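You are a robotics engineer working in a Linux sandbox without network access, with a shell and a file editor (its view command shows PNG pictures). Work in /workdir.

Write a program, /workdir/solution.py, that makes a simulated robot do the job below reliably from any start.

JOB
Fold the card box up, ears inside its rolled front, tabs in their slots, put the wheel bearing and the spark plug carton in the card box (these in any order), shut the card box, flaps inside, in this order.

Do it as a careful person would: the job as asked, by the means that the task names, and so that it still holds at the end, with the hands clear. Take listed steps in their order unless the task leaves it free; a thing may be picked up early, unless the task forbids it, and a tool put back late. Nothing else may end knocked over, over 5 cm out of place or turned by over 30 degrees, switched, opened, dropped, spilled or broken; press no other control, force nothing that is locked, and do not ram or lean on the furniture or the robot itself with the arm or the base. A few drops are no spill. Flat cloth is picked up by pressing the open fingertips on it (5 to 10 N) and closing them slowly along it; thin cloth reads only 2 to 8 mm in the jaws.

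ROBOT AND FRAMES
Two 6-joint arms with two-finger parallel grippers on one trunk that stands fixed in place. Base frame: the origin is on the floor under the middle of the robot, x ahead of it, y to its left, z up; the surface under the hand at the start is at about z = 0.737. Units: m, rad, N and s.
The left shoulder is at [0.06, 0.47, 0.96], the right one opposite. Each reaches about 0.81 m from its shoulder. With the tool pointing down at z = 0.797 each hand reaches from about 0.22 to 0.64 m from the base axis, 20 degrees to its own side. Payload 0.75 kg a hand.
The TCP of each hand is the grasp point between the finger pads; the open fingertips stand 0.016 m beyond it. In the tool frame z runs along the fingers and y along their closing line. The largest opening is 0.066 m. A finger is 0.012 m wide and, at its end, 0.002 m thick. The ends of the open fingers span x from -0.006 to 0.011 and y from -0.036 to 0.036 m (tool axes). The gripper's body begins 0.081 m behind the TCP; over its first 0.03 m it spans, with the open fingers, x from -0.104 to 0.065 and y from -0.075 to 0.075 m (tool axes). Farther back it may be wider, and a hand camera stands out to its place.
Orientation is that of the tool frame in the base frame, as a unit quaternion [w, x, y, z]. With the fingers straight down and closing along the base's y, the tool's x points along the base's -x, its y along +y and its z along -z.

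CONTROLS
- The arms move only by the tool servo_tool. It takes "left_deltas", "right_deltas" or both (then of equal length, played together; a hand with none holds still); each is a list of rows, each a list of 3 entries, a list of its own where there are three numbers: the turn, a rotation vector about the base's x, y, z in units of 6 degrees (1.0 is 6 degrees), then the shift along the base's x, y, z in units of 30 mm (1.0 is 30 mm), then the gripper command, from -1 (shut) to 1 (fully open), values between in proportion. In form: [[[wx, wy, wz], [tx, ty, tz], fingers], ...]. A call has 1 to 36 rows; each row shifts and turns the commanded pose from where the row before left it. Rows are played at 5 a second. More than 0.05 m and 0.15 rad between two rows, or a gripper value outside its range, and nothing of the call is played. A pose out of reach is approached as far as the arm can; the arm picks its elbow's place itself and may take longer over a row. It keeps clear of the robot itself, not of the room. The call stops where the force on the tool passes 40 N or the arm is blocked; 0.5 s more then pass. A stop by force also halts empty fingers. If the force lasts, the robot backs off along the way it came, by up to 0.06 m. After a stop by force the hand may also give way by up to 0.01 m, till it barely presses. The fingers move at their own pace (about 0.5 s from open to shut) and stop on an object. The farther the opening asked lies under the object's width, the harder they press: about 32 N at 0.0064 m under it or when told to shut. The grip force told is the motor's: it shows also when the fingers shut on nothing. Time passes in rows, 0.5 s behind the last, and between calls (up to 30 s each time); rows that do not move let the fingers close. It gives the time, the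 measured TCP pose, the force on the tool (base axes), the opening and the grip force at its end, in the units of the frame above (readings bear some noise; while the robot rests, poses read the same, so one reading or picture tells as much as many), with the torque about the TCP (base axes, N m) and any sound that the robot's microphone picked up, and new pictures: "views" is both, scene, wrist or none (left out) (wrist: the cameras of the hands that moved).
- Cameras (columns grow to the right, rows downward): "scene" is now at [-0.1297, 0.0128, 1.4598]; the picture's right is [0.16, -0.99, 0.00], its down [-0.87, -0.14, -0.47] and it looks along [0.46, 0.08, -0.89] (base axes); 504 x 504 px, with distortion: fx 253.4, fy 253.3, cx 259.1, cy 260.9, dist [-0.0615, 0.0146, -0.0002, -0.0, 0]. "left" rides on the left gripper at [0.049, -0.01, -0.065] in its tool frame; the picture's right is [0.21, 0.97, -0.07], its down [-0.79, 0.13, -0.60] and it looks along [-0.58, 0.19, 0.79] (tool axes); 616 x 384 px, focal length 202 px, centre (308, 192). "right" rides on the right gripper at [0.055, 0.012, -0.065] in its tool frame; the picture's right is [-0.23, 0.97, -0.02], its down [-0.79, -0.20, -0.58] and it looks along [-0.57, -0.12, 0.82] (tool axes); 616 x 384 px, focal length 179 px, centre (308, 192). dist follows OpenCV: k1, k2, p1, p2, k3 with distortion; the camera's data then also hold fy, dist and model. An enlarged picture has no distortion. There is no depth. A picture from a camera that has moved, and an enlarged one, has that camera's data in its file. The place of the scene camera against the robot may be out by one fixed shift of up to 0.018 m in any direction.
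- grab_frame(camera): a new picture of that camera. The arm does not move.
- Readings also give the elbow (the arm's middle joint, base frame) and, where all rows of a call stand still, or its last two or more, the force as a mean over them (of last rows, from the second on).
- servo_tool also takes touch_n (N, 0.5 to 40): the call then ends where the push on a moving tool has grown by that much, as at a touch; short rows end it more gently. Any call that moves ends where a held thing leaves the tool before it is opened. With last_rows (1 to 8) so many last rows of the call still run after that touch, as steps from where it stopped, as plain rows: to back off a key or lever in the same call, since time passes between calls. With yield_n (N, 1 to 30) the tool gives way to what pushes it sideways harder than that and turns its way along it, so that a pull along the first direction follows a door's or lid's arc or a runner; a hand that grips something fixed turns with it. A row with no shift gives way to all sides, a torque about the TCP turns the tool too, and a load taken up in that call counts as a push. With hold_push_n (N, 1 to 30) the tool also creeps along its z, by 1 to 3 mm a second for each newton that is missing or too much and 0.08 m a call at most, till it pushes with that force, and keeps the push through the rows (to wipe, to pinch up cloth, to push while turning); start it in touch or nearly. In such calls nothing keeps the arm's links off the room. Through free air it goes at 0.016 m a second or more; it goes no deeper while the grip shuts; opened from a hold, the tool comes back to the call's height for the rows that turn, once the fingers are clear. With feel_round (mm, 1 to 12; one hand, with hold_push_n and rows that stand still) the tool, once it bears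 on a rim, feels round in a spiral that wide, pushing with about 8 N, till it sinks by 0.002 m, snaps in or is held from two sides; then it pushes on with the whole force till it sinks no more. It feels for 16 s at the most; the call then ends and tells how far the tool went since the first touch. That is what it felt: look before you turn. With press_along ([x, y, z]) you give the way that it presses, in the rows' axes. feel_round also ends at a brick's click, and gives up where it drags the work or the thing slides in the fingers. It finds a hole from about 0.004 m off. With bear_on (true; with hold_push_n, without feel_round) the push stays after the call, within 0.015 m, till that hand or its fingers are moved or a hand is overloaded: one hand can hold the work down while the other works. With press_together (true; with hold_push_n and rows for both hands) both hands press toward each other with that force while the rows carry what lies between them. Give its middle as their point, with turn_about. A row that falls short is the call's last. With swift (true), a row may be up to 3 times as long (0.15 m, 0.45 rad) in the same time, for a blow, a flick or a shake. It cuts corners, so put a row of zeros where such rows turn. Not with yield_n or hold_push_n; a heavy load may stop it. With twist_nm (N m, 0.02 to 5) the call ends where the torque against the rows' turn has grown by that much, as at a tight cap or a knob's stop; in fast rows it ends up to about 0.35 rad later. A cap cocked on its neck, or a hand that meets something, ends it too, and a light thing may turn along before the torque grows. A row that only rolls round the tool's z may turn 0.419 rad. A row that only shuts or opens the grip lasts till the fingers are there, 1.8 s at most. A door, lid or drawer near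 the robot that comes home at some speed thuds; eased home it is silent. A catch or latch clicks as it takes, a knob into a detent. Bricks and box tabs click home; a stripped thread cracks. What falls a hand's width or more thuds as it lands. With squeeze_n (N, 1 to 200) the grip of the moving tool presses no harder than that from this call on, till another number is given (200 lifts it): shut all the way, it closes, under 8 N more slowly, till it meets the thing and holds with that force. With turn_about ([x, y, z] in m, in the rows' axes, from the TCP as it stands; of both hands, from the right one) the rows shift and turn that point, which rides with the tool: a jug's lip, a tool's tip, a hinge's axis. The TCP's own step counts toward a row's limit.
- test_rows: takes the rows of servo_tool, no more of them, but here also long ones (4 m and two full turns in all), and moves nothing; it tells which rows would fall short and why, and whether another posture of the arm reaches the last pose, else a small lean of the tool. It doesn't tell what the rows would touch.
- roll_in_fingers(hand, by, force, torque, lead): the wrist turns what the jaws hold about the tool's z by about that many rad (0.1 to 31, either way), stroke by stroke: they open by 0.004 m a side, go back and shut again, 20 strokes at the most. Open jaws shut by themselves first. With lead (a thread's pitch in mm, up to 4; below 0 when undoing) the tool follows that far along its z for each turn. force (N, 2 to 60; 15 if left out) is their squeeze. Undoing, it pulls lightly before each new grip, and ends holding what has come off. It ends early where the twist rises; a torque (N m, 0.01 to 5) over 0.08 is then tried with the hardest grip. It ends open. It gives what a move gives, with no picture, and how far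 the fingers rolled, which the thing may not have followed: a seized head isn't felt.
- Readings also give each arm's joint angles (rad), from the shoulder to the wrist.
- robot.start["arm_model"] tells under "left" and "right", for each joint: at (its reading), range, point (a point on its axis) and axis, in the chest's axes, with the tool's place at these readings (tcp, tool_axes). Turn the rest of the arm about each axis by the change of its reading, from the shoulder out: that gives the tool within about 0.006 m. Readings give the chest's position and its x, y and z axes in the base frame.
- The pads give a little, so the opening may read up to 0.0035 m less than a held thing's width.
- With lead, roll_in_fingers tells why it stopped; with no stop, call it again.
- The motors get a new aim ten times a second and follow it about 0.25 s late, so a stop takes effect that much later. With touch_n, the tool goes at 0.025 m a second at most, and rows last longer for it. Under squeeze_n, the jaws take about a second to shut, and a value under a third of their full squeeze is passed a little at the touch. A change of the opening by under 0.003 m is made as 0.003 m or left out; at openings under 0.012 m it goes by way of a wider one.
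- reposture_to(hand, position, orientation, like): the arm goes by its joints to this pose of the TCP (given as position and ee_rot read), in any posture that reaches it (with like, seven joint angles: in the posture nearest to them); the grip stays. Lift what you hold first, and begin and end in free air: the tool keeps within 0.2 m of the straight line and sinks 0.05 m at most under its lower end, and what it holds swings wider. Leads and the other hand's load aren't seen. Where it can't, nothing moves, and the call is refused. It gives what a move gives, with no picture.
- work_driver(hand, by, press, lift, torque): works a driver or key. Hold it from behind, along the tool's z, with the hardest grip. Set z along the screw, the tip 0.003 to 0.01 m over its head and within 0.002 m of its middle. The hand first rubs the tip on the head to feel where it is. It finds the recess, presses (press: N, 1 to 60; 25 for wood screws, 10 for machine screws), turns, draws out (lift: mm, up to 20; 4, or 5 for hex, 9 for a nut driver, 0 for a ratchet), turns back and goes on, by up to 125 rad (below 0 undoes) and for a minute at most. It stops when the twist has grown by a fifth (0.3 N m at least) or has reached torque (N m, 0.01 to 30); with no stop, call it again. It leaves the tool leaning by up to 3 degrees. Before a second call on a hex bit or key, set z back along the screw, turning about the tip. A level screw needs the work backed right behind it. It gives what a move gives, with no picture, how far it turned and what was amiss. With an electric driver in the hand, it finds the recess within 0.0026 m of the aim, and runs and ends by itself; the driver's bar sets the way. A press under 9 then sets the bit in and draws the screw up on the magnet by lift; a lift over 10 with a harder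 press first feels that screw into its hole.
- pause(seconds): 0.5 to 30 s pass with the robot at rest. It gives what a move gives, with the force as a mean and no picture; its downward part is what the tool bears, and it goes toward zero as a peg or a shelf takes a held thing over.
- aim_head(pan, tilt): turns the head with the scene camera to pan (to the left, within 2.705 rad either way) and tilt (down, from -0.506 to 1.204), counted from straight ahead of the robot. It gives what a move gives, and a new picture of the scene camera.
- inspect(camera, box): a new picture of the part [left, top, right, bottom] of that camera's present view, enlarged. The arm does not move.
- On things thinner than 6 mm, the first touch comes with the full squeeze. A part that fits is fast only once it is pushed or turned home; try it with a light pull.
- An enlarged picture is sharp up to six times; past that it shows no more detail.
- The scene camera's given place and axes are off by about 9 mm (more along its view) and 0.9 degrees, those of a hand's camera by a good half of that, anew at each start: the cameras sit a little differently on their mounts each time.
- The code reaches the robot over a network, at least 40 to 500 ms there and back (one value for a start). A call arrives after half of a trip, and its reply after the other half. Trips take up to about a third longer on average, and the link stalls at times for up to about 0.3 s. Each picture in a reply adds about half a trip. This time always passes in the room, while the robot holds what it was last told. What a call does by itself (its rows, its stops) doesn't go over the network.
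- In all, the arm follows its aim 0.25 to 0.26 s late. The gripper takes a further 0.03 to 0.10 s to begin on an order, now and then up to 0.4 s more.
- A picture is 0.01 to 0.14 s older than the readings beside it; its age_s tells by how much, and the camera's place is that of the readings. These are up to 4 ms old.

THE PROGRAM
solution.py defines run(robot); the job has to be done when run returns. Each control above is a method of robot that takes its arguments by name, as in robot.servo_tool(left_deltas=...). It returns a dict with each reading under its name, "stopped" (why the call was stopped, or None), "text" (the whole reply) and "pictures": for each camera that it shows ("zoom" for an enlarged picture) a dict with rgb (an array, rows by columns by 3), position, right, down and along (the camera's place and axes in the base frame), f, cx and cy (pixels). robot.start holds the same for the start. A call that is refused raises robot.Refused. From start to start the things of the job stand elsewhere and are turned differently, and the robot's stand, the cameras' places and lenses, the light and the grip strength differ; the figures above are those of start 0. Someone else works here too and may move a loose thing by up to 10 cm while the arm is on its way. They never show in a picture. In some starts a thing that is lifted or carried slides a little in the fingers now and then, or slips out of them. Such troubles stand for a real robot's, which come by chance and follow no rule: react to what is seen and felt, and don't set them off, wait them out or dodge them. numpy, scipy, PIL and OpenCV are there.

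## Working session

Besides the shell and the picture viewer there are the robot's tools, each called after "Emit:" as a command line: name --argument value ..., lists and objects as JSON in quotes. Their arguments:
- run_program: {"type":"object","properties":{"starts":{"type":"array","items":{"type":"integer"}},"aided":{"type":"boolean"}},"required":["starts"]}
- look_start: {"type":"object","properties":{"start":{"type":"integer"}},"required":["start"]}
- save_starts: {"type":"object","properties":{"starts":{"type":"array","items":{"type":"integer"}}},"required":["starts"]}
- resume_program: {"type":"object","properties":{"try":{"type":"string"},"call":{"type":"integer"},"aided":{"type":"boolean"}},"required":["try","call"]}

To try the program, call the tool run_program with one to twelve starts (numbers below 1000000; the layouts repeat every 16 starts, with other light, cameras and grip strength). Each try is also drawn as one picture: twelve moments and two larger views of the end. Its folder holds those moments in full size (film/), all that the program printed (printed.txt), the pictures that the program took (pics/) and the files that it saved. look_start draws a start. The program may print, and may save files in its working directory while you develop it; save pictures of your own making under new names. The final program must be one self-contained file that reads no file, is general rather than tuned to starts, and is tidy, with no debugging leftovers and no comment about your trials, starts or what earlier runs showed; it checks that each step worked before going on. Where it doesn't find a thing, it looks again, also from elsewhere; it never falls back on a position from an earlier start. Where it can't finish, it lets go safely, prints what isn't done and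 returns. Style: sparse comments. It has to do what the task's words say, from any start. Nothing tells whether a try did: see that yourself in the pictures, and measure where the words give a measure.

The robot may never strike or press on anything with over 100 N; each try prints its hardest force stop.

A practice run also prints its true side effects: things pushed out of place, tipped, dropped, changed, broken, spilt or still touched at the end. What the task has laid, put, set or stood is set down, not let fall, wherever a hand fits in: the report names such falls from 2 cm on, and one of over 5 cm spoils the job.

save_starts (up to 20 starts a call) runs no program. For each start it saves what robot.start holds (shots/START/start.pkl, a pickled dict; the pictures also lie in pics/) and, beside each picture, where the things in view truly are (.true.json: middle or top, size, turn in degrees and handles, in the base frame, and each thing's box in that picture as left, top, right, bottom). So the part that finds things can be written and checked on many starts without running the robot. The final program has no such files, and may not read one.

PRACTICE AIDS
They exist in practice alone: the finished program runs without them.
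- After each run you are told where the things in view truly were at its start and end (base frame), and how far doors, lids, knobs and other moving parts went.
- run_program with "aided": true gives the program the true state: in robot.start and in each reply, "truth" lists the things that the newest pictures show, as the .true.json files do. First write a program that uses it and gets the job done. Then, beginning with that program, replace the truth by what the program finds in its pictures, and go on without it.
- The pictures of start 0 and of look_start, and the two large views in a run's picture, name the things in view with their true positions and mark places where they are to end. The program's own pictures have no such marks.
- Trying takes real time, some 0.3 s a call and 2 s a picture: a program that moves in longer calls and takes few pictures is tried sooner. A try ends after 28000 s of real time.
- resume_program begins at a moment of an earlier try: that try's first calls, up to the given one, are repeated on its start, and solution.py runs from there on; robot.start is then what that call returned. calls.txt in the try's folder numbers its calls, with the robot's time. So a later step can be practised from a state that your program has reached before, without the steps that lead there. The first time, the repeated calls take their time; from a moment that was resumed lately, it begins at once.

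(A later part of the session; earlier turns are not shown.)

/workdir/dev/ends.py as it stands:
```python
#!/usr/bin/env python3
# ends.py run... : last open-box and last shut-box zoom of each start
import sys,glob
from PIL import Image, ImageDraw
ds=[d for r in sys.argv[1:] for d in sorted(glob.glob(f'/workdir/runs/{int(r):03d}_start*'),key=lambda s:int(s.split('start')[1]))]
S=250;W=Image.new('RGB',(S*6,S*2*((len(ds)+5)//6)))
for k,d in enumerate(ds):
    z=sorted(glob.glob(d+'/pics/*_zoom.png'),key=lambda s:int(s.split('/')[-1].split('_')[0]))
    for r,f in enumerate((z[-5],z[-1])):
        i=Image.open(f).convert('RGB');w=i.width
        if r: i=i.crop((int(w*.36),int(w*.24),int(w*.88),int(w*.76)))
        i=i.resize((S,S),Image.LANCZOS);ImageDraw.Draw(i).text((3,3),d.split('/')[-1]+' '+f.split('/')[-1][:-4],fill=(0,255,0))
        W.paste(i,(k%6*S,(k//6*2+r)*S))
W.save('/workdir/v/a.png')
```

View /workdir/v/a.png

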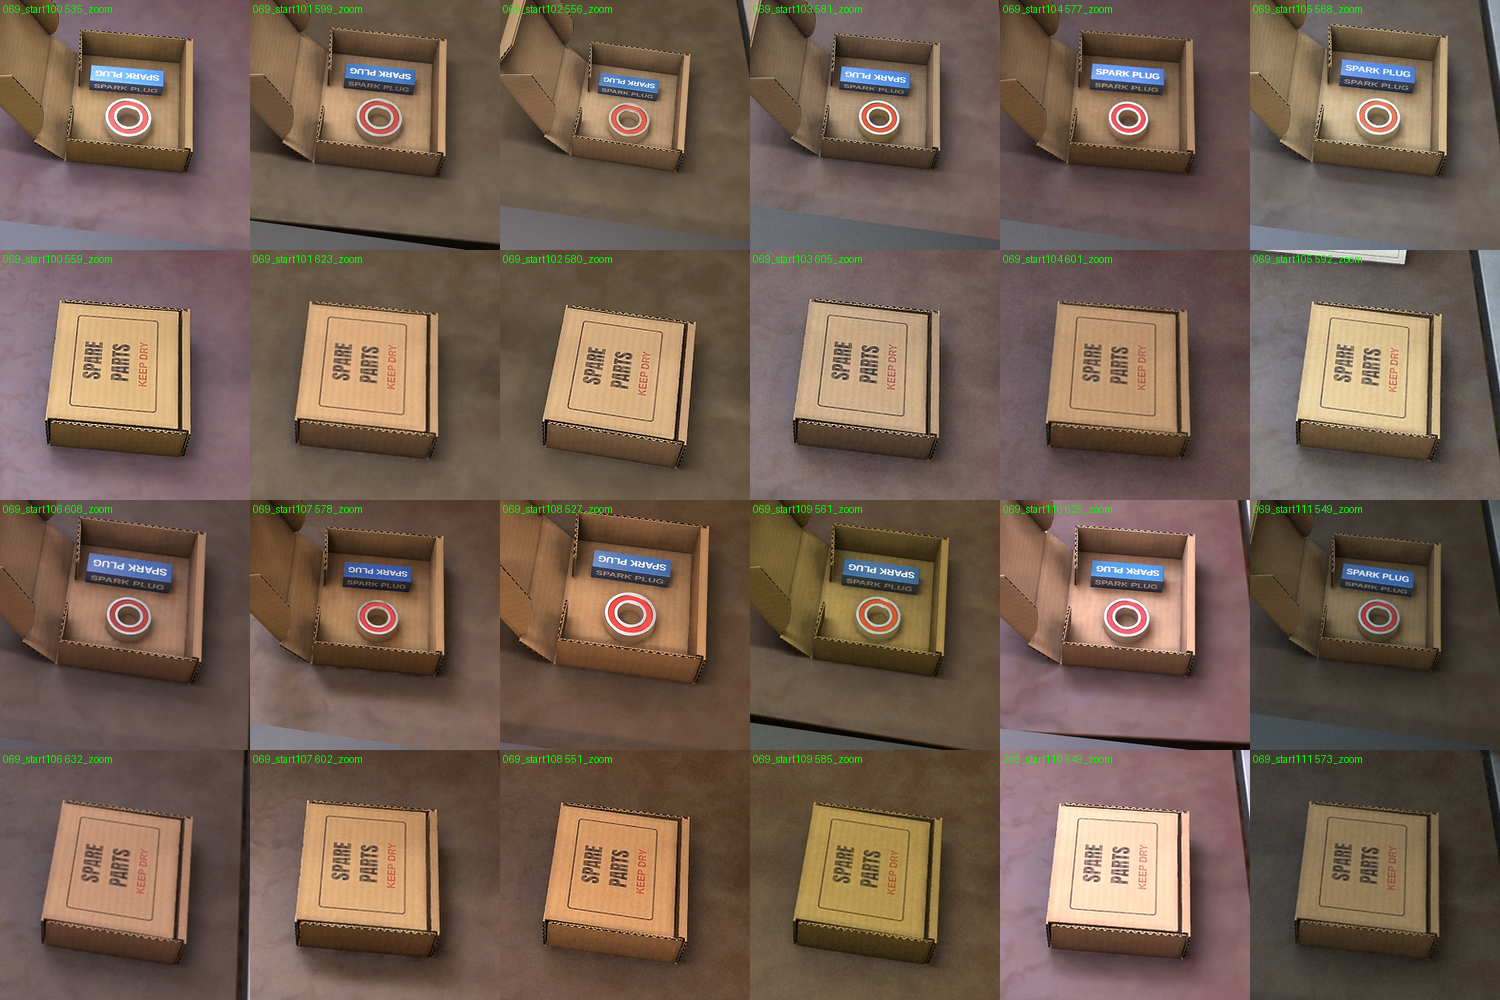

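```bash
cd /workdir && ls runs/069_start105 && head -c 900 runs/069_start105/calls.txt; echo; for d in runs/069_start*; do echo "$d: $(grep -ciE 'thud|slip|left the|fell|crack' $d/calls.txt) clicks $(grep -ci click $d/calls.txt) stops $(grep -ci stopped $d/calls.txt)"; done; grep -iE 'stop|thud|slip|left the|fell|crack' runs/069_start*/calls.txt | cut -c1-260 | head -20
```

```text
calls.txt
film
film.png
pics
printed.txt
solution.py
1 1.7 s reposture_to
2 3.2 s reposture_to
3 4.4 s aim_head
4 4.6 s inspect
5 7.3 s servo_tool
6 11.3 s servo_tool
7 15.3 s servo_tool
8 19.3 s servo_tool
9 23.5 s servo_tool
10 25.9 s servo_tool
11 29.6 s servo_tool
12 33.6 s servo_tool
13 37.6 s servo_tool
14 41.6 s servo_tool
15 45.8 s servo_tool
16 48.5 s servo_tool
17 49.3 s inspect
18 49.9 s inspect
19 50.3 s inspect
20 50.6 s inspect
21 50.8 s inspect
22 55.0 s servo_tool
23 56.7 s servo_tool
24 58.2 s servo_tool
25 60.3 s servo_tool
26 63.1 s servo_tool
27 64.8 s servo_tool
28 66.4 s servo_tool
29 69.1 s servo_tool
30 69.2 s inspect
31 69.7 s inspect
32 69.9 s inspect
33 74.3 s servo_tool
34 76.0 s servo_tool
35 77.6 s servo_tool
36 79.6 s servo_tool
37 81.3 s servo_tool
38 85.9 s servo_tool
39 87.8 s servo_tool
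40 89.2 s servo_tool
41 90.9 s servo_tool
42 93.1 s servo_tool
43 93.3 s inspect
44 93.7 s inspect
45 94.0 s inspect
46 
runs/069_start100: 0 clicks 0 stops 0
runs/069_start101: 0 clicks 0 stops 0
runs/069_start102: 0 clicks 0 stops 0
runs/069_start103: 0 clicks 0 stops 0
runs/069_start104: 0 clicks 0 stops 0
runs/069_start105: 0 clicks 0 stops 0
runs/069_start106: 0 clicks 0 stops 0
runs/069_start107: 0 clicks 0 stops 0
runs/069_start108: 0 clicks 0 stops 0
runs/069_start109: 0 clicks 0 stops 0
runs/069_start110: 0 clicks 0 stops 0
runs/069_start111: 0 clicks 0 stops 0
```

Emit:
run_program --starts '[112,113,114,115]' --aided false

```text
start 112: the program ran to its end; ended at 1281 s after 596 calls; force stops 1, the hardest at 48 N; side effects: none; picture: runs/070_start112/film.png
truly, at the start (base frame, m): card box middle [0.423, 0.146, 0.739], turned 38.0 degrees; wheel bearing middle [0.293, -0.05, 0.746], turned -118.0 degrees; card box inside top [0.422, 0.148, 0.74], turned 38.0 degrees; spark plug carton middle [0.527, -0.037, 0.748], turned 27.0 degrees; card box back wall middle [0.365, 0.222, 0.739], turned to -0.0 degrees (shut 90.0, open 0.0); card box left back ear middle [0.282, 0.157, 0.739], turned to 0.0 degrees (shut 90.0, open 0.0); card box left side middle [0.34, 0.082, 0.739], turned to -0.0 degrees (shut 90.0, open 0.0); card box right back ear middle [0.448, 0.286, 0.739], turned to 0.0 degrees (shut 90.0, open 0.0); card box right side middle [0.507, 0.211, 0.739], turned to -0.0 degrees (shut 90.0, open 0.0); card box lid middle [0.309, 0.294, 0.739], turned to -0.0 degrees (shut 90.0, open 0.0); card box front wall middle [0.482, 0.071, 0.739], turned to -0.0 degrees (shut 90.0, open 0.0); card box left lid wing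 middle [0.232, 0.238, 0.739], turned to 0.0 degrees (shut 90.0, open 0.0); card box left front ear middle [0.399, 0.005, 0.739], turned to -0.0 degrees (shut 90.0, open 0.0); card box wall top middle [0.498, 0.049, 0.739], turned to -0.0 degrees (shut 90.0, open 0.0); card box right lid wing middle [0.383, 0.354, 0.739], turned to 0.0 degrees (shut 90.0, open 0.0); card box right front ear middle [0.566, 0.134, 0.739], turned to -0.0 degrees (shut 90.0, open 0.0)
truly, at the end (base frame, m): card box middle [0.39, -0.01, 0.739], turned 2.0 degrees; card box inside top [0.39, -0.009, 0.74], turned 2.0 degrees; spark plug carton middle [0.429, -0.005, 0.751], turned 93.0 degrees; red fuse middle [0.485, -0.287, 0.764], turned -94.0 degrees; blue fuse middle [0.489, -0.243, 0.764], turned -94.0 degrees; steel flange middle [0.414, 0.632, 0.775], turned -126.0 degrees; yellow fuse middle [0.543, -0.292, 0.764], turned -94.0 degrees; knurled nut middle [0.476, 0.633, 0.772], turned -126.0 degrees; green fuse middle [0.546, -0.248, 0.764], turned -94.0 degrees; felt wheel middle [0.382, 0.701, 0.773], turned -126.0 degrees; card box wall top middle [0.393, -0.079, 0.787], turned to 80.7 degrees (shut 90.0, open 0.0); steel flange middle [0.458, 0.692, 0.775], turned -126.0 degrees; arbor holder middle [0.386, 0.699, 0.757], turned -126.0 degrees; card box front wall middle [0.393, -0.082, 0.763], turned to 89.5 degrees (shut 90.0, open 0.0); fuse rack middle [0.574, -0.272, 0.748], turned -94.0 degrees; brown fuse middle [0.601, -0.296, 0.764], turned -94.0 degrees
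truly, parts that move: card box back wall turns from 90 (shut) to 0 (open) degrees: -0 at the start, -1.7 to 90.7 on the way, 87.5 at the end; card box left back ear turns from 90 (shut) to 0 (open) degrees: 0 at the start, -32.4 to 158 on the way, 89.4 at the end; card box left side turns from 90 (shut) to 0 (open) degrees: -0 at the start, -0 to 147.7 on the way, 89.8 at the end; card box right back ear turns from 90 (shut) to 0 (open) degrees: 0 at the start, -27.9 to 160.5 on the way, 89.4 at the end; card box right side turns from 90 (shut) to 0 (open) degrees: -0 at the start, -0 to 146.6 on the way, 89.7 at the end; card box lid turns from 90 (shut) to 0 (open) degrees: -0 at the start, -0.4 to 93.4 on the way, 93.4 at the end; card box front wall turns from 90 (shut) to 0 (open) degrees: -0 at the start, -0 to 90.5 on the way, 89.5 at the end; card box left lid wing turns from 90 (shut) to 0 (open) degrees: 0 at the start, 0 to 163.7 on the way, 97.4 at the end
Bending a crease again: stopped in row 17 (left hand): the force on the tool passed its limit at 48 N (the readings are from after the stop); the commanded pose is now the measured one.
The box is folded, packed and shut.

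start 113: the program ran to its end; ended at 1404 s after 563 calls; force stops 1, the hardest at 48 N; side effects: none; picture: runs/070_start113/film.png
truly, at the start (base frame, m): card box middle [0.49, 0.036, 0.744], turned -5.0 degrees; wheel bearing middle [0.304, -0.149, 0.751], turned -113.0 degrees; card box inside top [0.491, 0.037, 0.746], turned -5.0 degrees; spark plug carton middle [0.566, -0.212, 0.754], turned 6.0 degrees; card box left side middle [0.385, 0.045, 0.744], turned to -0.0 degrees (shut 90.0, open 0.0); card box inner wall middle [0.477, -0.114, 0.744], turned to 0.0 degrees (shut 90.0, open 0.0); card box left front ear middle [0.377, -0.052, 0.744], turned to -0.0 degrees (shut 90.0, open 0.0); card box left back ear middle [0.394, 0.14, 0.744], turned to 0.0 degrees (shut 90.0, open 0.0); card box wall top middle [0.479, -0.087, 0.744], turned to -0.0 degrees (shut 90.0, open 0.0); card box front wall middle [0.482, -0.06, 0.744], turned to -0.0 degrees (shut 90.0, open 0.0); card box back wall middle [0.499, 0.131, 0.744], turned to -0.0 degrees (shut 90.0, open 0.0); card box left lid wing middle [0.413, 0.232, 0.744], turned to 0.0 degrees (shut 90.0, open 0.0); blue fuse middle [0.6, -0.368, 0.768], turned -111.0 degrees; card box lid middle [0.507, 0.221, 0.744], turned to -0.0 degrees (shut 90.0, open 0.0); red fuse middle [0.585, -0.407, 0.768], turned -111.0 degrees; card box right front ear middle [0.587, -0.071, 0.744], turned to -0.0 degrees (shut 90.0, open 0.0)
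truly, at the end (base frame, m): card box middle [0.379, -0.022, 0.744], turned -1.0 degrees; card box inside top [0.379, -0.02, 0.746], turned -1.0 degrees; spark plug carton middle [0.416, -0.021, 0.757], turned 89.0 degrees; polishing arbor middle [0.487, 0.494, 0.784], turned -32.0 degrees; felt wheel middle [0.533, 0.567, 0.777], turned -32.0 degrees; card box wall top middle [0.378, -0.09, 0.793], turned to 80.3 degrees (shut 90.0, open 0.0); arbor holder middle [0.535, 0.571, 0.761], turned -32.0 degrees; card box front wall middle [0.378, -0.094, 0.768], turned to 89.5 degrees (shut 90.0, open 0.0); card box inner wall middle [0.378, -0.087, 0.77], turned to 98.8 degrees (shut 90.0, open 0.0); red fuse middle [0.585, -0.407, 0.768], turned -111.0 degrees; card box lid flap middle [0.378, -0.082, 0.769], turned to 85.7 degrees (shut 90.0, open 0.0); blue fuse middle [0.6, -0.368, 0.768], turned -111.0 degrees; steel flange middle [0.597, 0.602, 0.779], turned -32.0 degrees; card box lid middle [0.379, -0.015, 0.79], turned to 94.1 degrees (shut 90.0, open 0.0); yellow fuse middle [0.636, -0.427, 0.768], turned -111.0 degrees; card box left side middle [0.298, -0.021, 0.768], turned to 89.6 degrees (shut 90.0, open 0.0)
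truly, parts that move: card box left side turns from 90 (shut) to 0 (open) degrees: -0 at the start, -0 to 146.7 on the way, 89.6 at the end; card box inner wall turns from 90 (shut) to 0 (open) degrees: 0 at the start, 0 to 108.2 on the way, 98.8 at the end; card box left front ear turns from 90 (shut) to 0 (open) degrees: -0 at the start, -28 to 153.3 on the way, 89.6 at the end; card box left back ear turns from 90 (shut) to 0 (open) degrees: 0 at the start, -27.9 to 156.7 on the way, 89.4 at the end; card box wall top turns from 90 (shut) to 0 (open) degrees: -0 at the start, -0.2 to 98 on the way, 80.3 at the end; card box front wall turns from 90 (shut) to 0 (open) degrees: -0 at the start, -0 to 90.6 on the way, 89.5 at the end; card box back wall turns from 90 (shut) to 0 (open) degrees: -0 at the start, -1.8 to 90.7 on the way, 87.5 at the end; card box left lid wing turns from 90 (shut) to 0 (open) degrees: 0 at the start, 0 to 159.6 on the way, 94.7 at the end
Bending a crease again: stopped in row 17 (left hand): the force on the tool passed its limit at 48 N (the readings are from after the stop); the commanded pose is now the measured one.
The box is folded, packed and shut.

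start 114: the program ran to its end; ended at 1286 s after 534 calls; force stops 0; side effects: none; picture: runs/070_start114/film.png
truly, at the start (base frame, m): card box middle [0.493, 0.071, 0.746], turned -16.0 degrees; wheel bearing middle [0.31, -0.064, 0.754], turned -93.0 degrees; card box inside top [0.494, 0.072, 0.747], turned -16.0 degrees; spark plug carton middle [0.575, -0.124, 0.755], turned 33.0 degrees; card box left side middle [0.392, 0.1, 0.746], turned to -0.0 degrees (shut 90.0, open 0.0); card box left front ear middle [0.365, 0.006, 0.746], turned to -0.0 degrees (shut 90.0, open 0.0); card box inner wall middle [0.452, -0.074, 0.746], turned to 0.0 degrees (shut 90.0, open 0.0); card box left back ear middle [0.418, 0.191, 0.746], turned to 0.0 degrees (shut 90.0, open 0.0); card box wall top middle [0.46, -0.048, 0.746], turned to -0.0 degrees (shut 90.0, open 0.0); card box front wall middle [0.467, -0.022, 0.746], turned to -0.0 degrees (shut 90.0, open 0.0); blue fuse middle [0.477, -0.379, 0.77], turned -57.0 degrees; green fuse middle [0.524, -0.349, 0.77], turned -57.0 degrees; card box left lid wing middle [0.454, 0.279, 0.746], turned to 0.0 degrees (shut 90.0, open 0.0); card box back wall middle [0.52, 0.163, 0.746], turned to -0.0 degrees (shut 90.0, open 0.0); orange fuse middle [0.571, -0.318, 0.77], turned -57.0 degrees; card box right front ear middle [0.568, -0.052, 0.746], turned to -0.0 degrees (shut 90.0, open 0.0)
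truly, at the end (base frame, m): card box middle [0.379, -0.01, 0.746], turned 1.0 degrees; card box inside top [0.379, -0.008, 0.747], turned 1.0 degrees; spark plug carton middle [0.419, -0.005, 0.758], turned 91.0 degrees; blue fuse middle [0.477, -0.379, 0.77], turned -57.0 degrees; red fuse middle [0.5, -0.415, 0.77], turned -57.0 degrees; green fuse middle [0.524, -0.349, 0.77], turned -57.0 degrees; yellow fuse middle [0.547, -0.384, 0.77], turned -57.0 degrees; orange fuse middle [0.571, -0.318, 0.77], turned -57.0 degrees; card box wall top middle [0.381, -0.078, 0.795], turned to 81.1 degrees (shut 90.0, open 0.0); fuse rack middle [0.559, -0.351, 0.755], turned -57.0 degrees; brown fuse middle [0.594, -0.354, 0.77], turned -57.0 degrees; card box front wall middle [0.381, -0.081, 0.77], turned to 89.5 degrees (shut 90.0, open 0.0); polishing arbor middle [0.488, 0.673, 0.784], turned -96.0 degrees; card box inner wall middle [0.381, -0.074, 0.771], turned to 97.9 degrees (shut 90.0, open 0.0); card box lid flap middle [0.381, -0.07, 0.775], turned to 87.2 degrees (shut 90.0, open 0.0); yellow fuse middle [0.618, -0.288, 0.77], turned -57.0 degrees
truly, parts that move: card box left side turns from 90 (shut) to 0 (open) degrees: -0 at the start, -0 to 145.8 on the way, 90.1 at the end; card box left front ear turns from 90 (shut) to 0 (open) degrees: -0 at the start, -27.2 to 151.8 on the way, 89.6 at the end; card box inner wall turns from 90 (shut) to 0 (open) degrees: 0 at the start, 0 to 107.8 on the way, 97.9 at the end; card box left back ear turns from 90 (shut) to 0 (open) degrees: 0 at the start, -27.2 to 159.1 on the way, 89.4 at the end; card box wall top turns from 90 (shut) to 0 (open) degrees: -0 at the start, -0.2 to 98 on the way, 81.1 at the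 end; card box front wall turns from 90 (shut) to 0 (open) degrees: -0 at the start, -0 to 90.5 on the way, 89.5 at the end; card box left lid wing turns from 90 (shut) to 0 (open) degrees: 0 at the start, 0 to 156.7 on the way, 93 at the end; card box back wall turns from 90 (shut) to 0 (open) degrees: -0 at the start, -1.9 to 90.7 on the way, 87.4 at the end
The box is folded, packed and shut.

start 115: the program ran to its end; ended at 1347 s after 553 calls; force stops 0; side effects: none; picture: runs/070_start115/film.png
truly, at the start (base frame, m): card box middle [0.43, 0.061, 0.737], turned 35.0 degrees; wheel bearing middle [0.267, -0.143, 0.745], turned -92.0 degrees; card box inside top [0.429, 0.062, 0.739], turned 35.0 degrees; spark plug carton middle [0.519, -0.165, 0.748], turned -10.0 degrees; card box back wall middle [0.375, 0.139, 0.737], turned to -0.0 degrees (shut 90.0, open 0.0); card box left back ear middle [0.289, 0.078, 0.737], turned to 0.0 degrees (shut 90.0, open 0.0); card box lid middle [0.323, 0.213, 0.737], turned to -0.0 degrees (shut 90.0, open 0.0); card box left lid wing middle [0.243, 0.16, 0.737], turned to 0.0 degrees (shut 90.0, open 0.0); card box left side middle [0.344, 0.0, 0.737], turned to -0.0 degrees (shut 90.0, open 0.0); card box right back ear middle [0.461, 0.199, 0.737], turned to 0.0 degrees (shut 90.0, open 0.0); card box right lid wing middle [0.399, 0.27, 0.737], turned to 0.0 degrees (shut 90.0, open 0.0); card box left front ear middle [0.4, -0.08, 0.737], turned to -0.0 degrees (shut 90.0, open 0.0); card box lid flap middle [0.273, 0.283, 0.737], turned to 0.0 degrees (shut 90.0, open 0.0); card box right side middle [0.516, 0.122, 0.737], turned to -0.0 degrees (shut 90.0, open 0.0); card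 box front wall middle [0.485, -0.018, 0.737], turned to -0.0 degrees (shut 90.0, open 0.0); green fuse middle [0.496, -0.397, 0.761], turned -58.0 degrees
truly, at the end (base frame, m): card box middle [0.392, -0.012, 0.737], turned 0.0 degrees; card box inside top [0.392, -0.01, 0.739], turned 0.0 degrees; spark plug carton middle [0.432, -0.007, 0.751], turned 90.0 degrees; blue fuse middle [0.45, -0.426, 0.761], turned -58.0 degrees; green fuse middle [0.496, -0.397, 0.761], turned -58.0 degrees; red fuse middle [0.472, -0.461, 0.761], turned -58.0 degrees; polishing arbor middle [0.301, 0.635, 0.779], turned -86.0 degrees; steel flange middle [0.458, 0.61, 0.773], turned -86.0 degrees; felt wheel middle [0.39, 0.642, 0.771], turned -86.0 degrees; yellow fuse middle [0.519, -0.432, 0.761], turned -58.0 degrees; orange fuse middle [0.543, -0.367, 0.761], turned -58.0 degrees; arbor holder middle [0.394, 0.642, 0.755], turned -86.0 degrees; fuse rack middle [0.531, -0.4, 0.746], turned -58.0 degrees; brown fuse middle [0.565, -0.402, 0.761], turned -58.0 degrees; steel flange middle [0.452, 0.684, 0.773], turned -86.0 degrees; card box wall top middle [0.392, -0.081, 0.786], turned to 80.5 degrees (shut 90.0, open 0.0)
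truly, parts that move: card box back wall turns from 90 (shut) to 0 (open) degrees: -0 at the start, -1.7 to 90.7 on the way, 87.5 at the end; card box left back ear turns from 90 (shut) to 0 (open) degrees: 0 at the start, -27.9 to 156.1 on the way, 89.5 at the end; card box lid turns from 90 (shut) to 0 (open) degrees: -0 at the start, -0.1 to 93.7 on the way, 93.7 at the end; card box left lid wing turns from 90 (shut) to 0 (open) degrees: 0 at the start, 0 to 159.9 on the way, 95.1 at the end; card box left side turns from 90 (shut) to 0 (open) degrees: -0 at the start, -0 to 146.7 on the way, 90.2 at the end; card box right back ear turns from 90 (shut) to 0 (open) degrees: 0 at the start, -27.9 to 161.3 on the way, 89.9 at the end; card box right lid wing turns from 90 (shut) to 0 (open) degrees: 0 at the start, 0 to 164.7 on the way, 97.1 at the end; card box left front ear turns from 90 (shut) to 0 (open) degrees: -0 at the start, -27.9 to 152.9 on the way, 89.6 at the end
Moving the carton again: the carton has moved.
The box is folded, packed and shut.
```

```bash
cd /workdir && python3 dev/ends.py 70 && cp v/a.png v/ends70.png && md5sum solution.py runs/069_start100/solution.py runs/070_start115/solution.py && grep -n "click\|thud\|slip\|left the" solution.py | head -20; cat src/50_items.py
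```

```text
88bc4c7900ffb15ef04b37a152467f66  solution.py
88bc4c7900ffb15ef04b37a152467f66  runs/069_start100/solution.py
88bc4c7900ffb15ef04b37a152467f66  runs/070_start115/solution.py
239:        self.clicks = 0
246:        self.clicks += reply["text"].count("click")
277:                lost = re.search(r"row (\d+) \((left|right) hand.*left the tool", reply["stopped"] or "")
1132:        self.clicks = 0
1140:        """Strokes the pinched inner wall down, in its middle and then over each tab, until both tabs have clicked."""
1154:            if self.clicks >= 2:
1576:        if self.clicks < 2 or self.angles["front"] < 80:


# ---------------------------------------------------------------- moving the bearing and the carton

SPOTTERS = {"bearing": spot_bearing, "carton": spot_carton}
SQUEEZE = {"bearing": 28, "carton": 7}
PLATE_EDGE = 172.0


class Packer(Folder):
    def __init__(self, robot):
        super().__init__(robot)
        self.items, self.sought = {}, np.zeros(3)

    def peek(self, point, radius):
        """A picture round a point from the right hand."""
        self.swing(self.right, (point + vec(-10, -25, radius), tool(55, 25)), opening=FULL_OPENING)
        view = self.hand_view(self.right)
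        self.retire(self.right)
        return view

    def find(self, name):
        """Looks for a thing from the head, first where it was last seen, and failing that from the hand."""
        looks = [(self.zoom, *self.items[name].foot[:2], 130)] if name in self.items else []
        looks += [(self.zoom, 405, y, 260) for y in (-110, 170, -330)]
        looks += [(self.peek, x, y, 200) for y in (-20, -200) for x in (320, 480)]
        for camera, x, y, radius in looks:
            middle = vec(x, y, self.place.origin[2])
            view = camera(middle, radius)
            item = SPOTTERS[name](view, middle, radius)
            if item and self.in_box(item):
                item = SPOTTERS[name](view, item.foot + CARD * UP, 40)
            if item:
                judge_item(self, name, item, "scene")
                self.items[name] = item
                return item
        raise Failed(f"the {name} is not in sight")

    def in_box(self, item):
        return bool(np.all(np.abs(self.place.local(item.foot)[:2]) < (80, 68)))

    def strain(self, pose, opening, obstacles):
        """How awkward a pose is for the right arm: 0 if it is well within reach and clear of everything."""
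        q = self.right.solve(pose)
        balls = self.right.balls(q, opening)[:-8]
        return sum(max(0, over) for over in (
            q[1] - 62, 36 - q[2], 18 - q[4], q[4] - 115, abs(q[5]) - 160, PLATE_EDGE + 15 - np.min(balls[:, 0] - balls[:, 3]),
            np.max(balls[:, 3] - obstacles.query(balls[:, :3])[0])))

    def plan_grasp(self, name, target):
        """How awkward it is to move a thing to the target, and the tool axes for taking it and for setting it down."""
        item = self.items[name]
        obstacles = cKDTree(np.vstack([box_points(self.place, self.angles) - (0, 0, CARD)]
                                      + [other.rim() for other in self.items.values() if other is not item]))

        def best(foot, turns, lean, tilt):
            return min((sum(self.strain((foot + height * UP, tool(turn, lean) @ about_x(tilt)), min(item.width + 20, FULL_OPENING), obstacles)
                            for height in (5, 30, 60)) + abs(turn - 65) / 300, turn) for turn in turns)

        turns = range(-15, 151, 15) if item.length == item.width else None
        plans = []
        for lean, tilt in [(lean, tilt) for lean in (0, 8, 16, 24, 30, 36) for tilt in (0, -8, 8, -16, 16)]:
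            (a, first), (b, last) = (best(thing.foot, turns or [(thing.heading + 45) % 180 - 45], lean, tilt)
                                     for thing in (item, target))
            plans.append((a + b + abs(lean - 8) / 30 + abs(tilt) / 5, first, last, lean, tilt))
        cost, first, last, lean, tilt = min(plans)
        trace("grasp", first, last, lean, tilt, cost)
        return cost, tool(first, lean) @ about_x(tilt), tool(last, lean) @ about_x(tilt)

    def pick(self, name, axes):
        arm, item = self.right, self.items[name]
        self.rise(arm, 110)
        self.swing(arm, (item.foot + 85 * UP, axes), opening=FULL_OPENING)
        reply = self.move(arm, (item.foot + 55 * UP, axes), speed=12, rest=2, views="wrist")
        view = self.hand_view(arm, reply)
        keep("item_" + name, view, self.place, item)
        # What the hand's camera cannot make out is gripped only once the head has seen it there again.
        seen_again, self.sought = np.linalg.norm(item.foot - self.sought) < 10, item.foot
        close = SPOTTERS[name](view, item.foot, 110) or (item if seen_again else None)
        judge_item(self, name, close, "hand")
        if not close or np.linalg.norm(close.foot - item.foot) > 12 or abs(sin(close.heading - item.heading)) > 0.2:
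            raise Failed(f"the {name} has moved")
        opening = min(item.width + 20, FULL_OPENING)
        self.move(arm, (close.foot + 32 * UP, axes), speed=8, opening=opening, rest=1)
        self.move(arm, (close.foot + (5 + abs(axes[2, 1]) * opening / 2) * UP, axes), speed=6, rest=2)
        self.grip(arm, 0, squeeze_n=SQUEEZE[name])
        trace("gripped", name, arm.width, item.width)
        if abs(arm.width - item.width) > 8:
            raise Failed(f"the {name} is not in the jaws")
        arm.carrying = True
        return arm.pose[0][2] - close.foot[2]

    def rake(self, item):
        """Draws a thing that lies too far off to be gripped nearer, by its far top edge."""
        arm = self.right
        way = (item.foot - arm.shoulder) * (1, 1, 0)
        axes = tool(np.degrees(np.arctan2(way[1], way[0])), 45)
        point = item.foot + unit(way) * min(27, 728 - np.linalg.norm(way)) + 19 * UP
        self.rise(arm, 110)
        self.swing(arm, (point + 65 * UP, axes), opening=12)
        self.move(arm, (point, axes), (point - 60 * unit(unit(way) + X), axes), speed=5, rest=2, exact=False)
        self.rise(arm)

    def carry(self, name, target):
        """Moves a thing close above the bench, rising only where a wall or the other thing is in the way."""
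        arm, item = self.right, self.items[name]
        cost, axes, there = self.plan_grasp(name, target)
        if cost > 12 and np.linalg.norm((item.foot - arm.shoulder)[:2]) > 615:
            return self.rake(item)
        grip = self.pick(name, axes)
        obstacles = np.vstack([box_points(self.place, self.angles)] + [other.rim() for other in self.items.values() if other is not item])
        obstacles = obstacles[obstacles[:, 2] < self.place.origin[2] + 55]
        start, end = (arm.goal[0], axes), (target.foot + grip * UP, there)
        poses = [blend(start, end, s) for s in np.linspace(0, 1, int(np.linalg.norm(end[0] - start[0]) / 15) + 3)]
        path = [start]
        for a, b in zip(poses, poses[1:]):
            near = np.linalg.norm((obstacles - b[0])[:, :2], axis=1) < item.length / 2 + 35
            height = obstacles[near, 2].max(initial=item.foot[2] - 8) + grip + 22
            path += [(vec(*point[:2], height), turn) for point, turn in ((a, b) if abs(height - path[-1][0][2]) > 5 else (b,))]
        try:
            self.move(arm, *path, (end[0] + 14 * UP, there), speed=14)
        except Failed:
            if not arm.carrying:
                raise
            self.rise(arm)
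            self.move(arm, (start[0] + 80 * UP, axes), (start[0] + 14 * UP, axes), speed=14)
            end = start
        finally:
            self.items[name] = item.moved(vec(*arm.pose[0][:2], item.foot[2]), target.heading)
        self.move(arm, (end[0] - UP, end[1]), speed=4, rest=2)

    def bring(self, name, aim):
        """Moves a thing as long as aim, which is told where it lies, gives a target for it."""
        arm = self.right
        for _ in range(8):
            target = aim(name, self.find(name))
            if target is None:
                return
            try:
                self.carry(name, target)
            except Failed as trouble:
                print(f"Moving the {name} again: {trouble}.")
            arm.carrying = False
            self.grip(arm, min(target.width + 14, FULL_OPENING), squeeze_n=200)
            self.retire(arm)
            self.regain()
        raise Failed(f"the {name} could not be moved")
```

View /workdir/runs/070_start112/film.png

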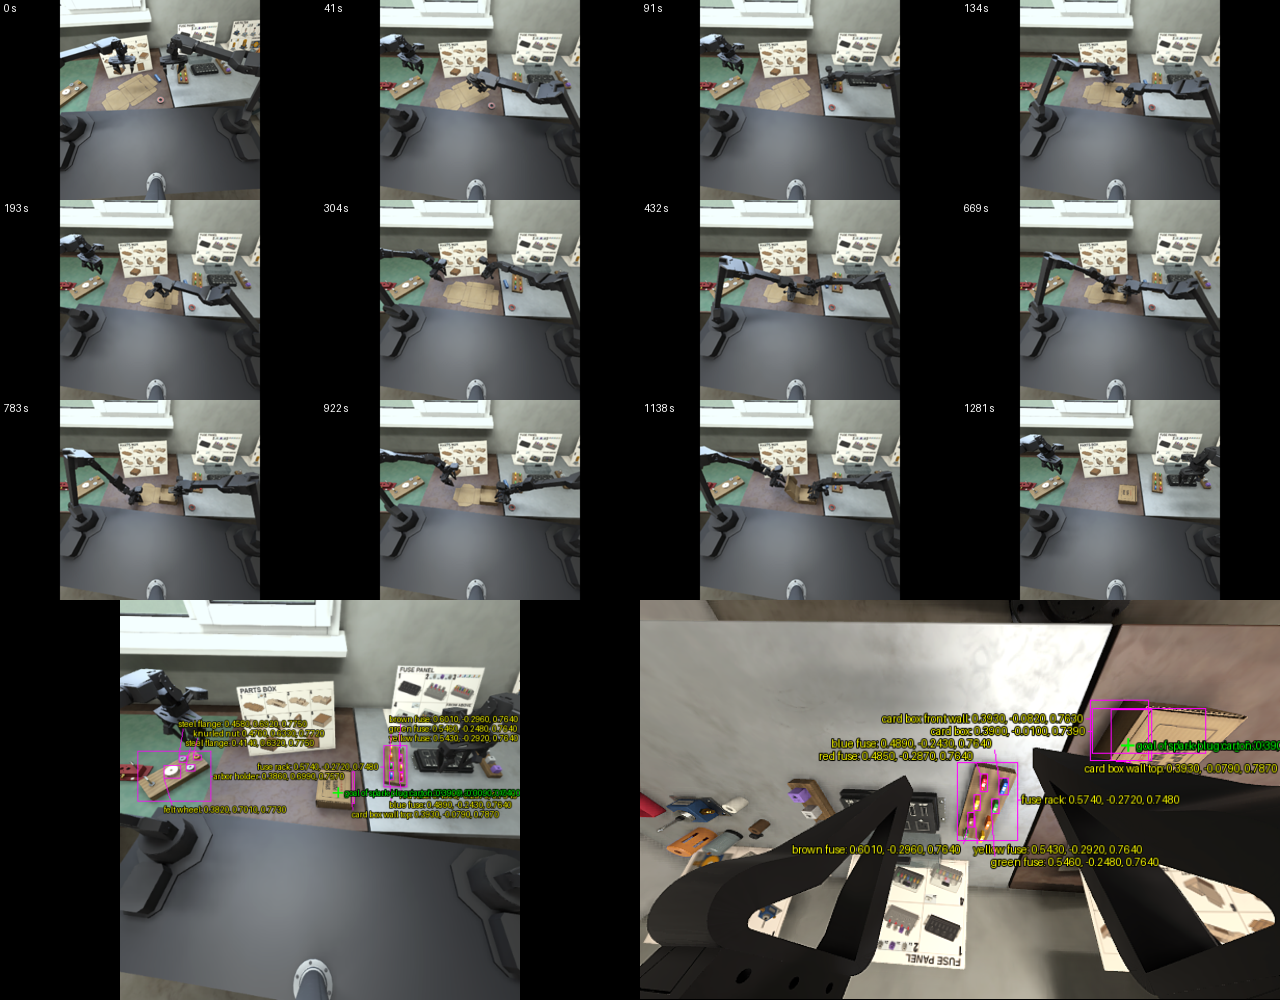

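View /workdir/v/ends70.png

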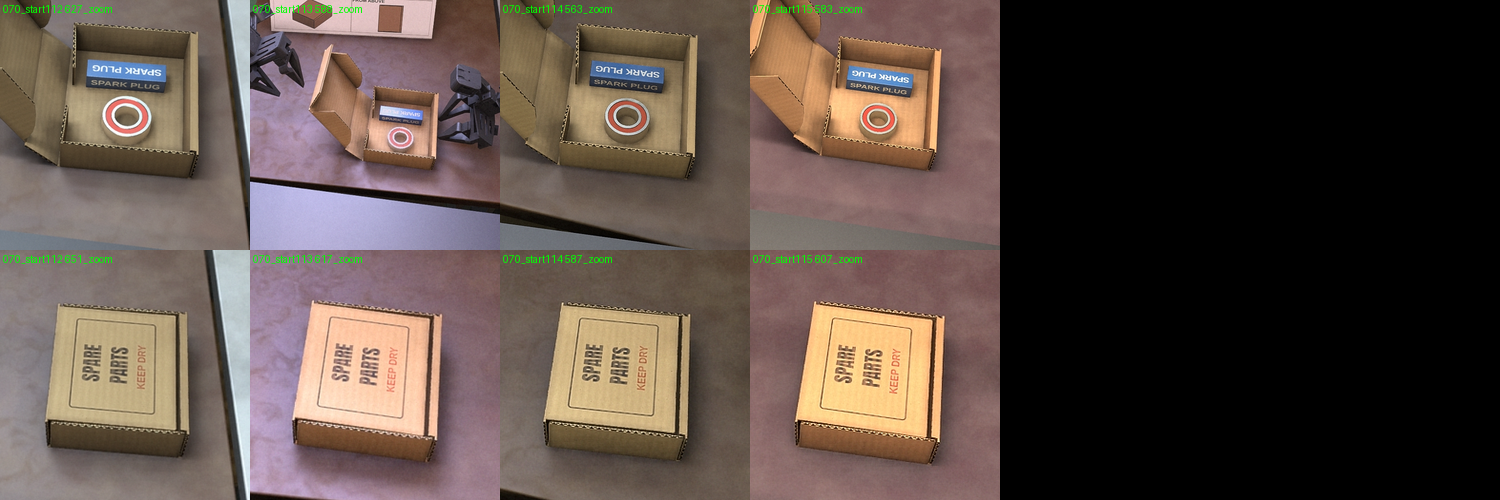

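```bash
cd /workdir && md5sum solution.py && cat runs/069_start*/printed.txt runs/070_start*/printed.txt | cut -c1-110 | sort | uniq -c; grep -nE "^(import|from) " solution.py; grep -ciE "truth|trace\(|pickle|open\(|start [0-9]" solution.py
```

```text
88bc4c7900ffb15ef04b37a152467f66  solution.py
      2 Bending a crease again: stopped in row 17 (left hand): the force on the tool passed its limit at 48 N (the rea
      1 Bending a crease again: stopped in row 18 (right hand): the force on the tool passed its limit at 40 N (the re
      1 Moving the bearing again: the bearing has moved.
      1 Moving the bearing again: the bearing is not in the jaws.
      4 Moving the carton again: the carton has moved.
     16 The box is folded, packed and shut.
2:import re
3:from contextlib import suppress
5:import cv2
6:import numpy as np
7:from scipy.ndimage import map_coordinates
8:from scipy.optimize import least_squares
9:from scipy.spatial import cKDTree
10:from scipy.spatial.transform import Rotation
0
```

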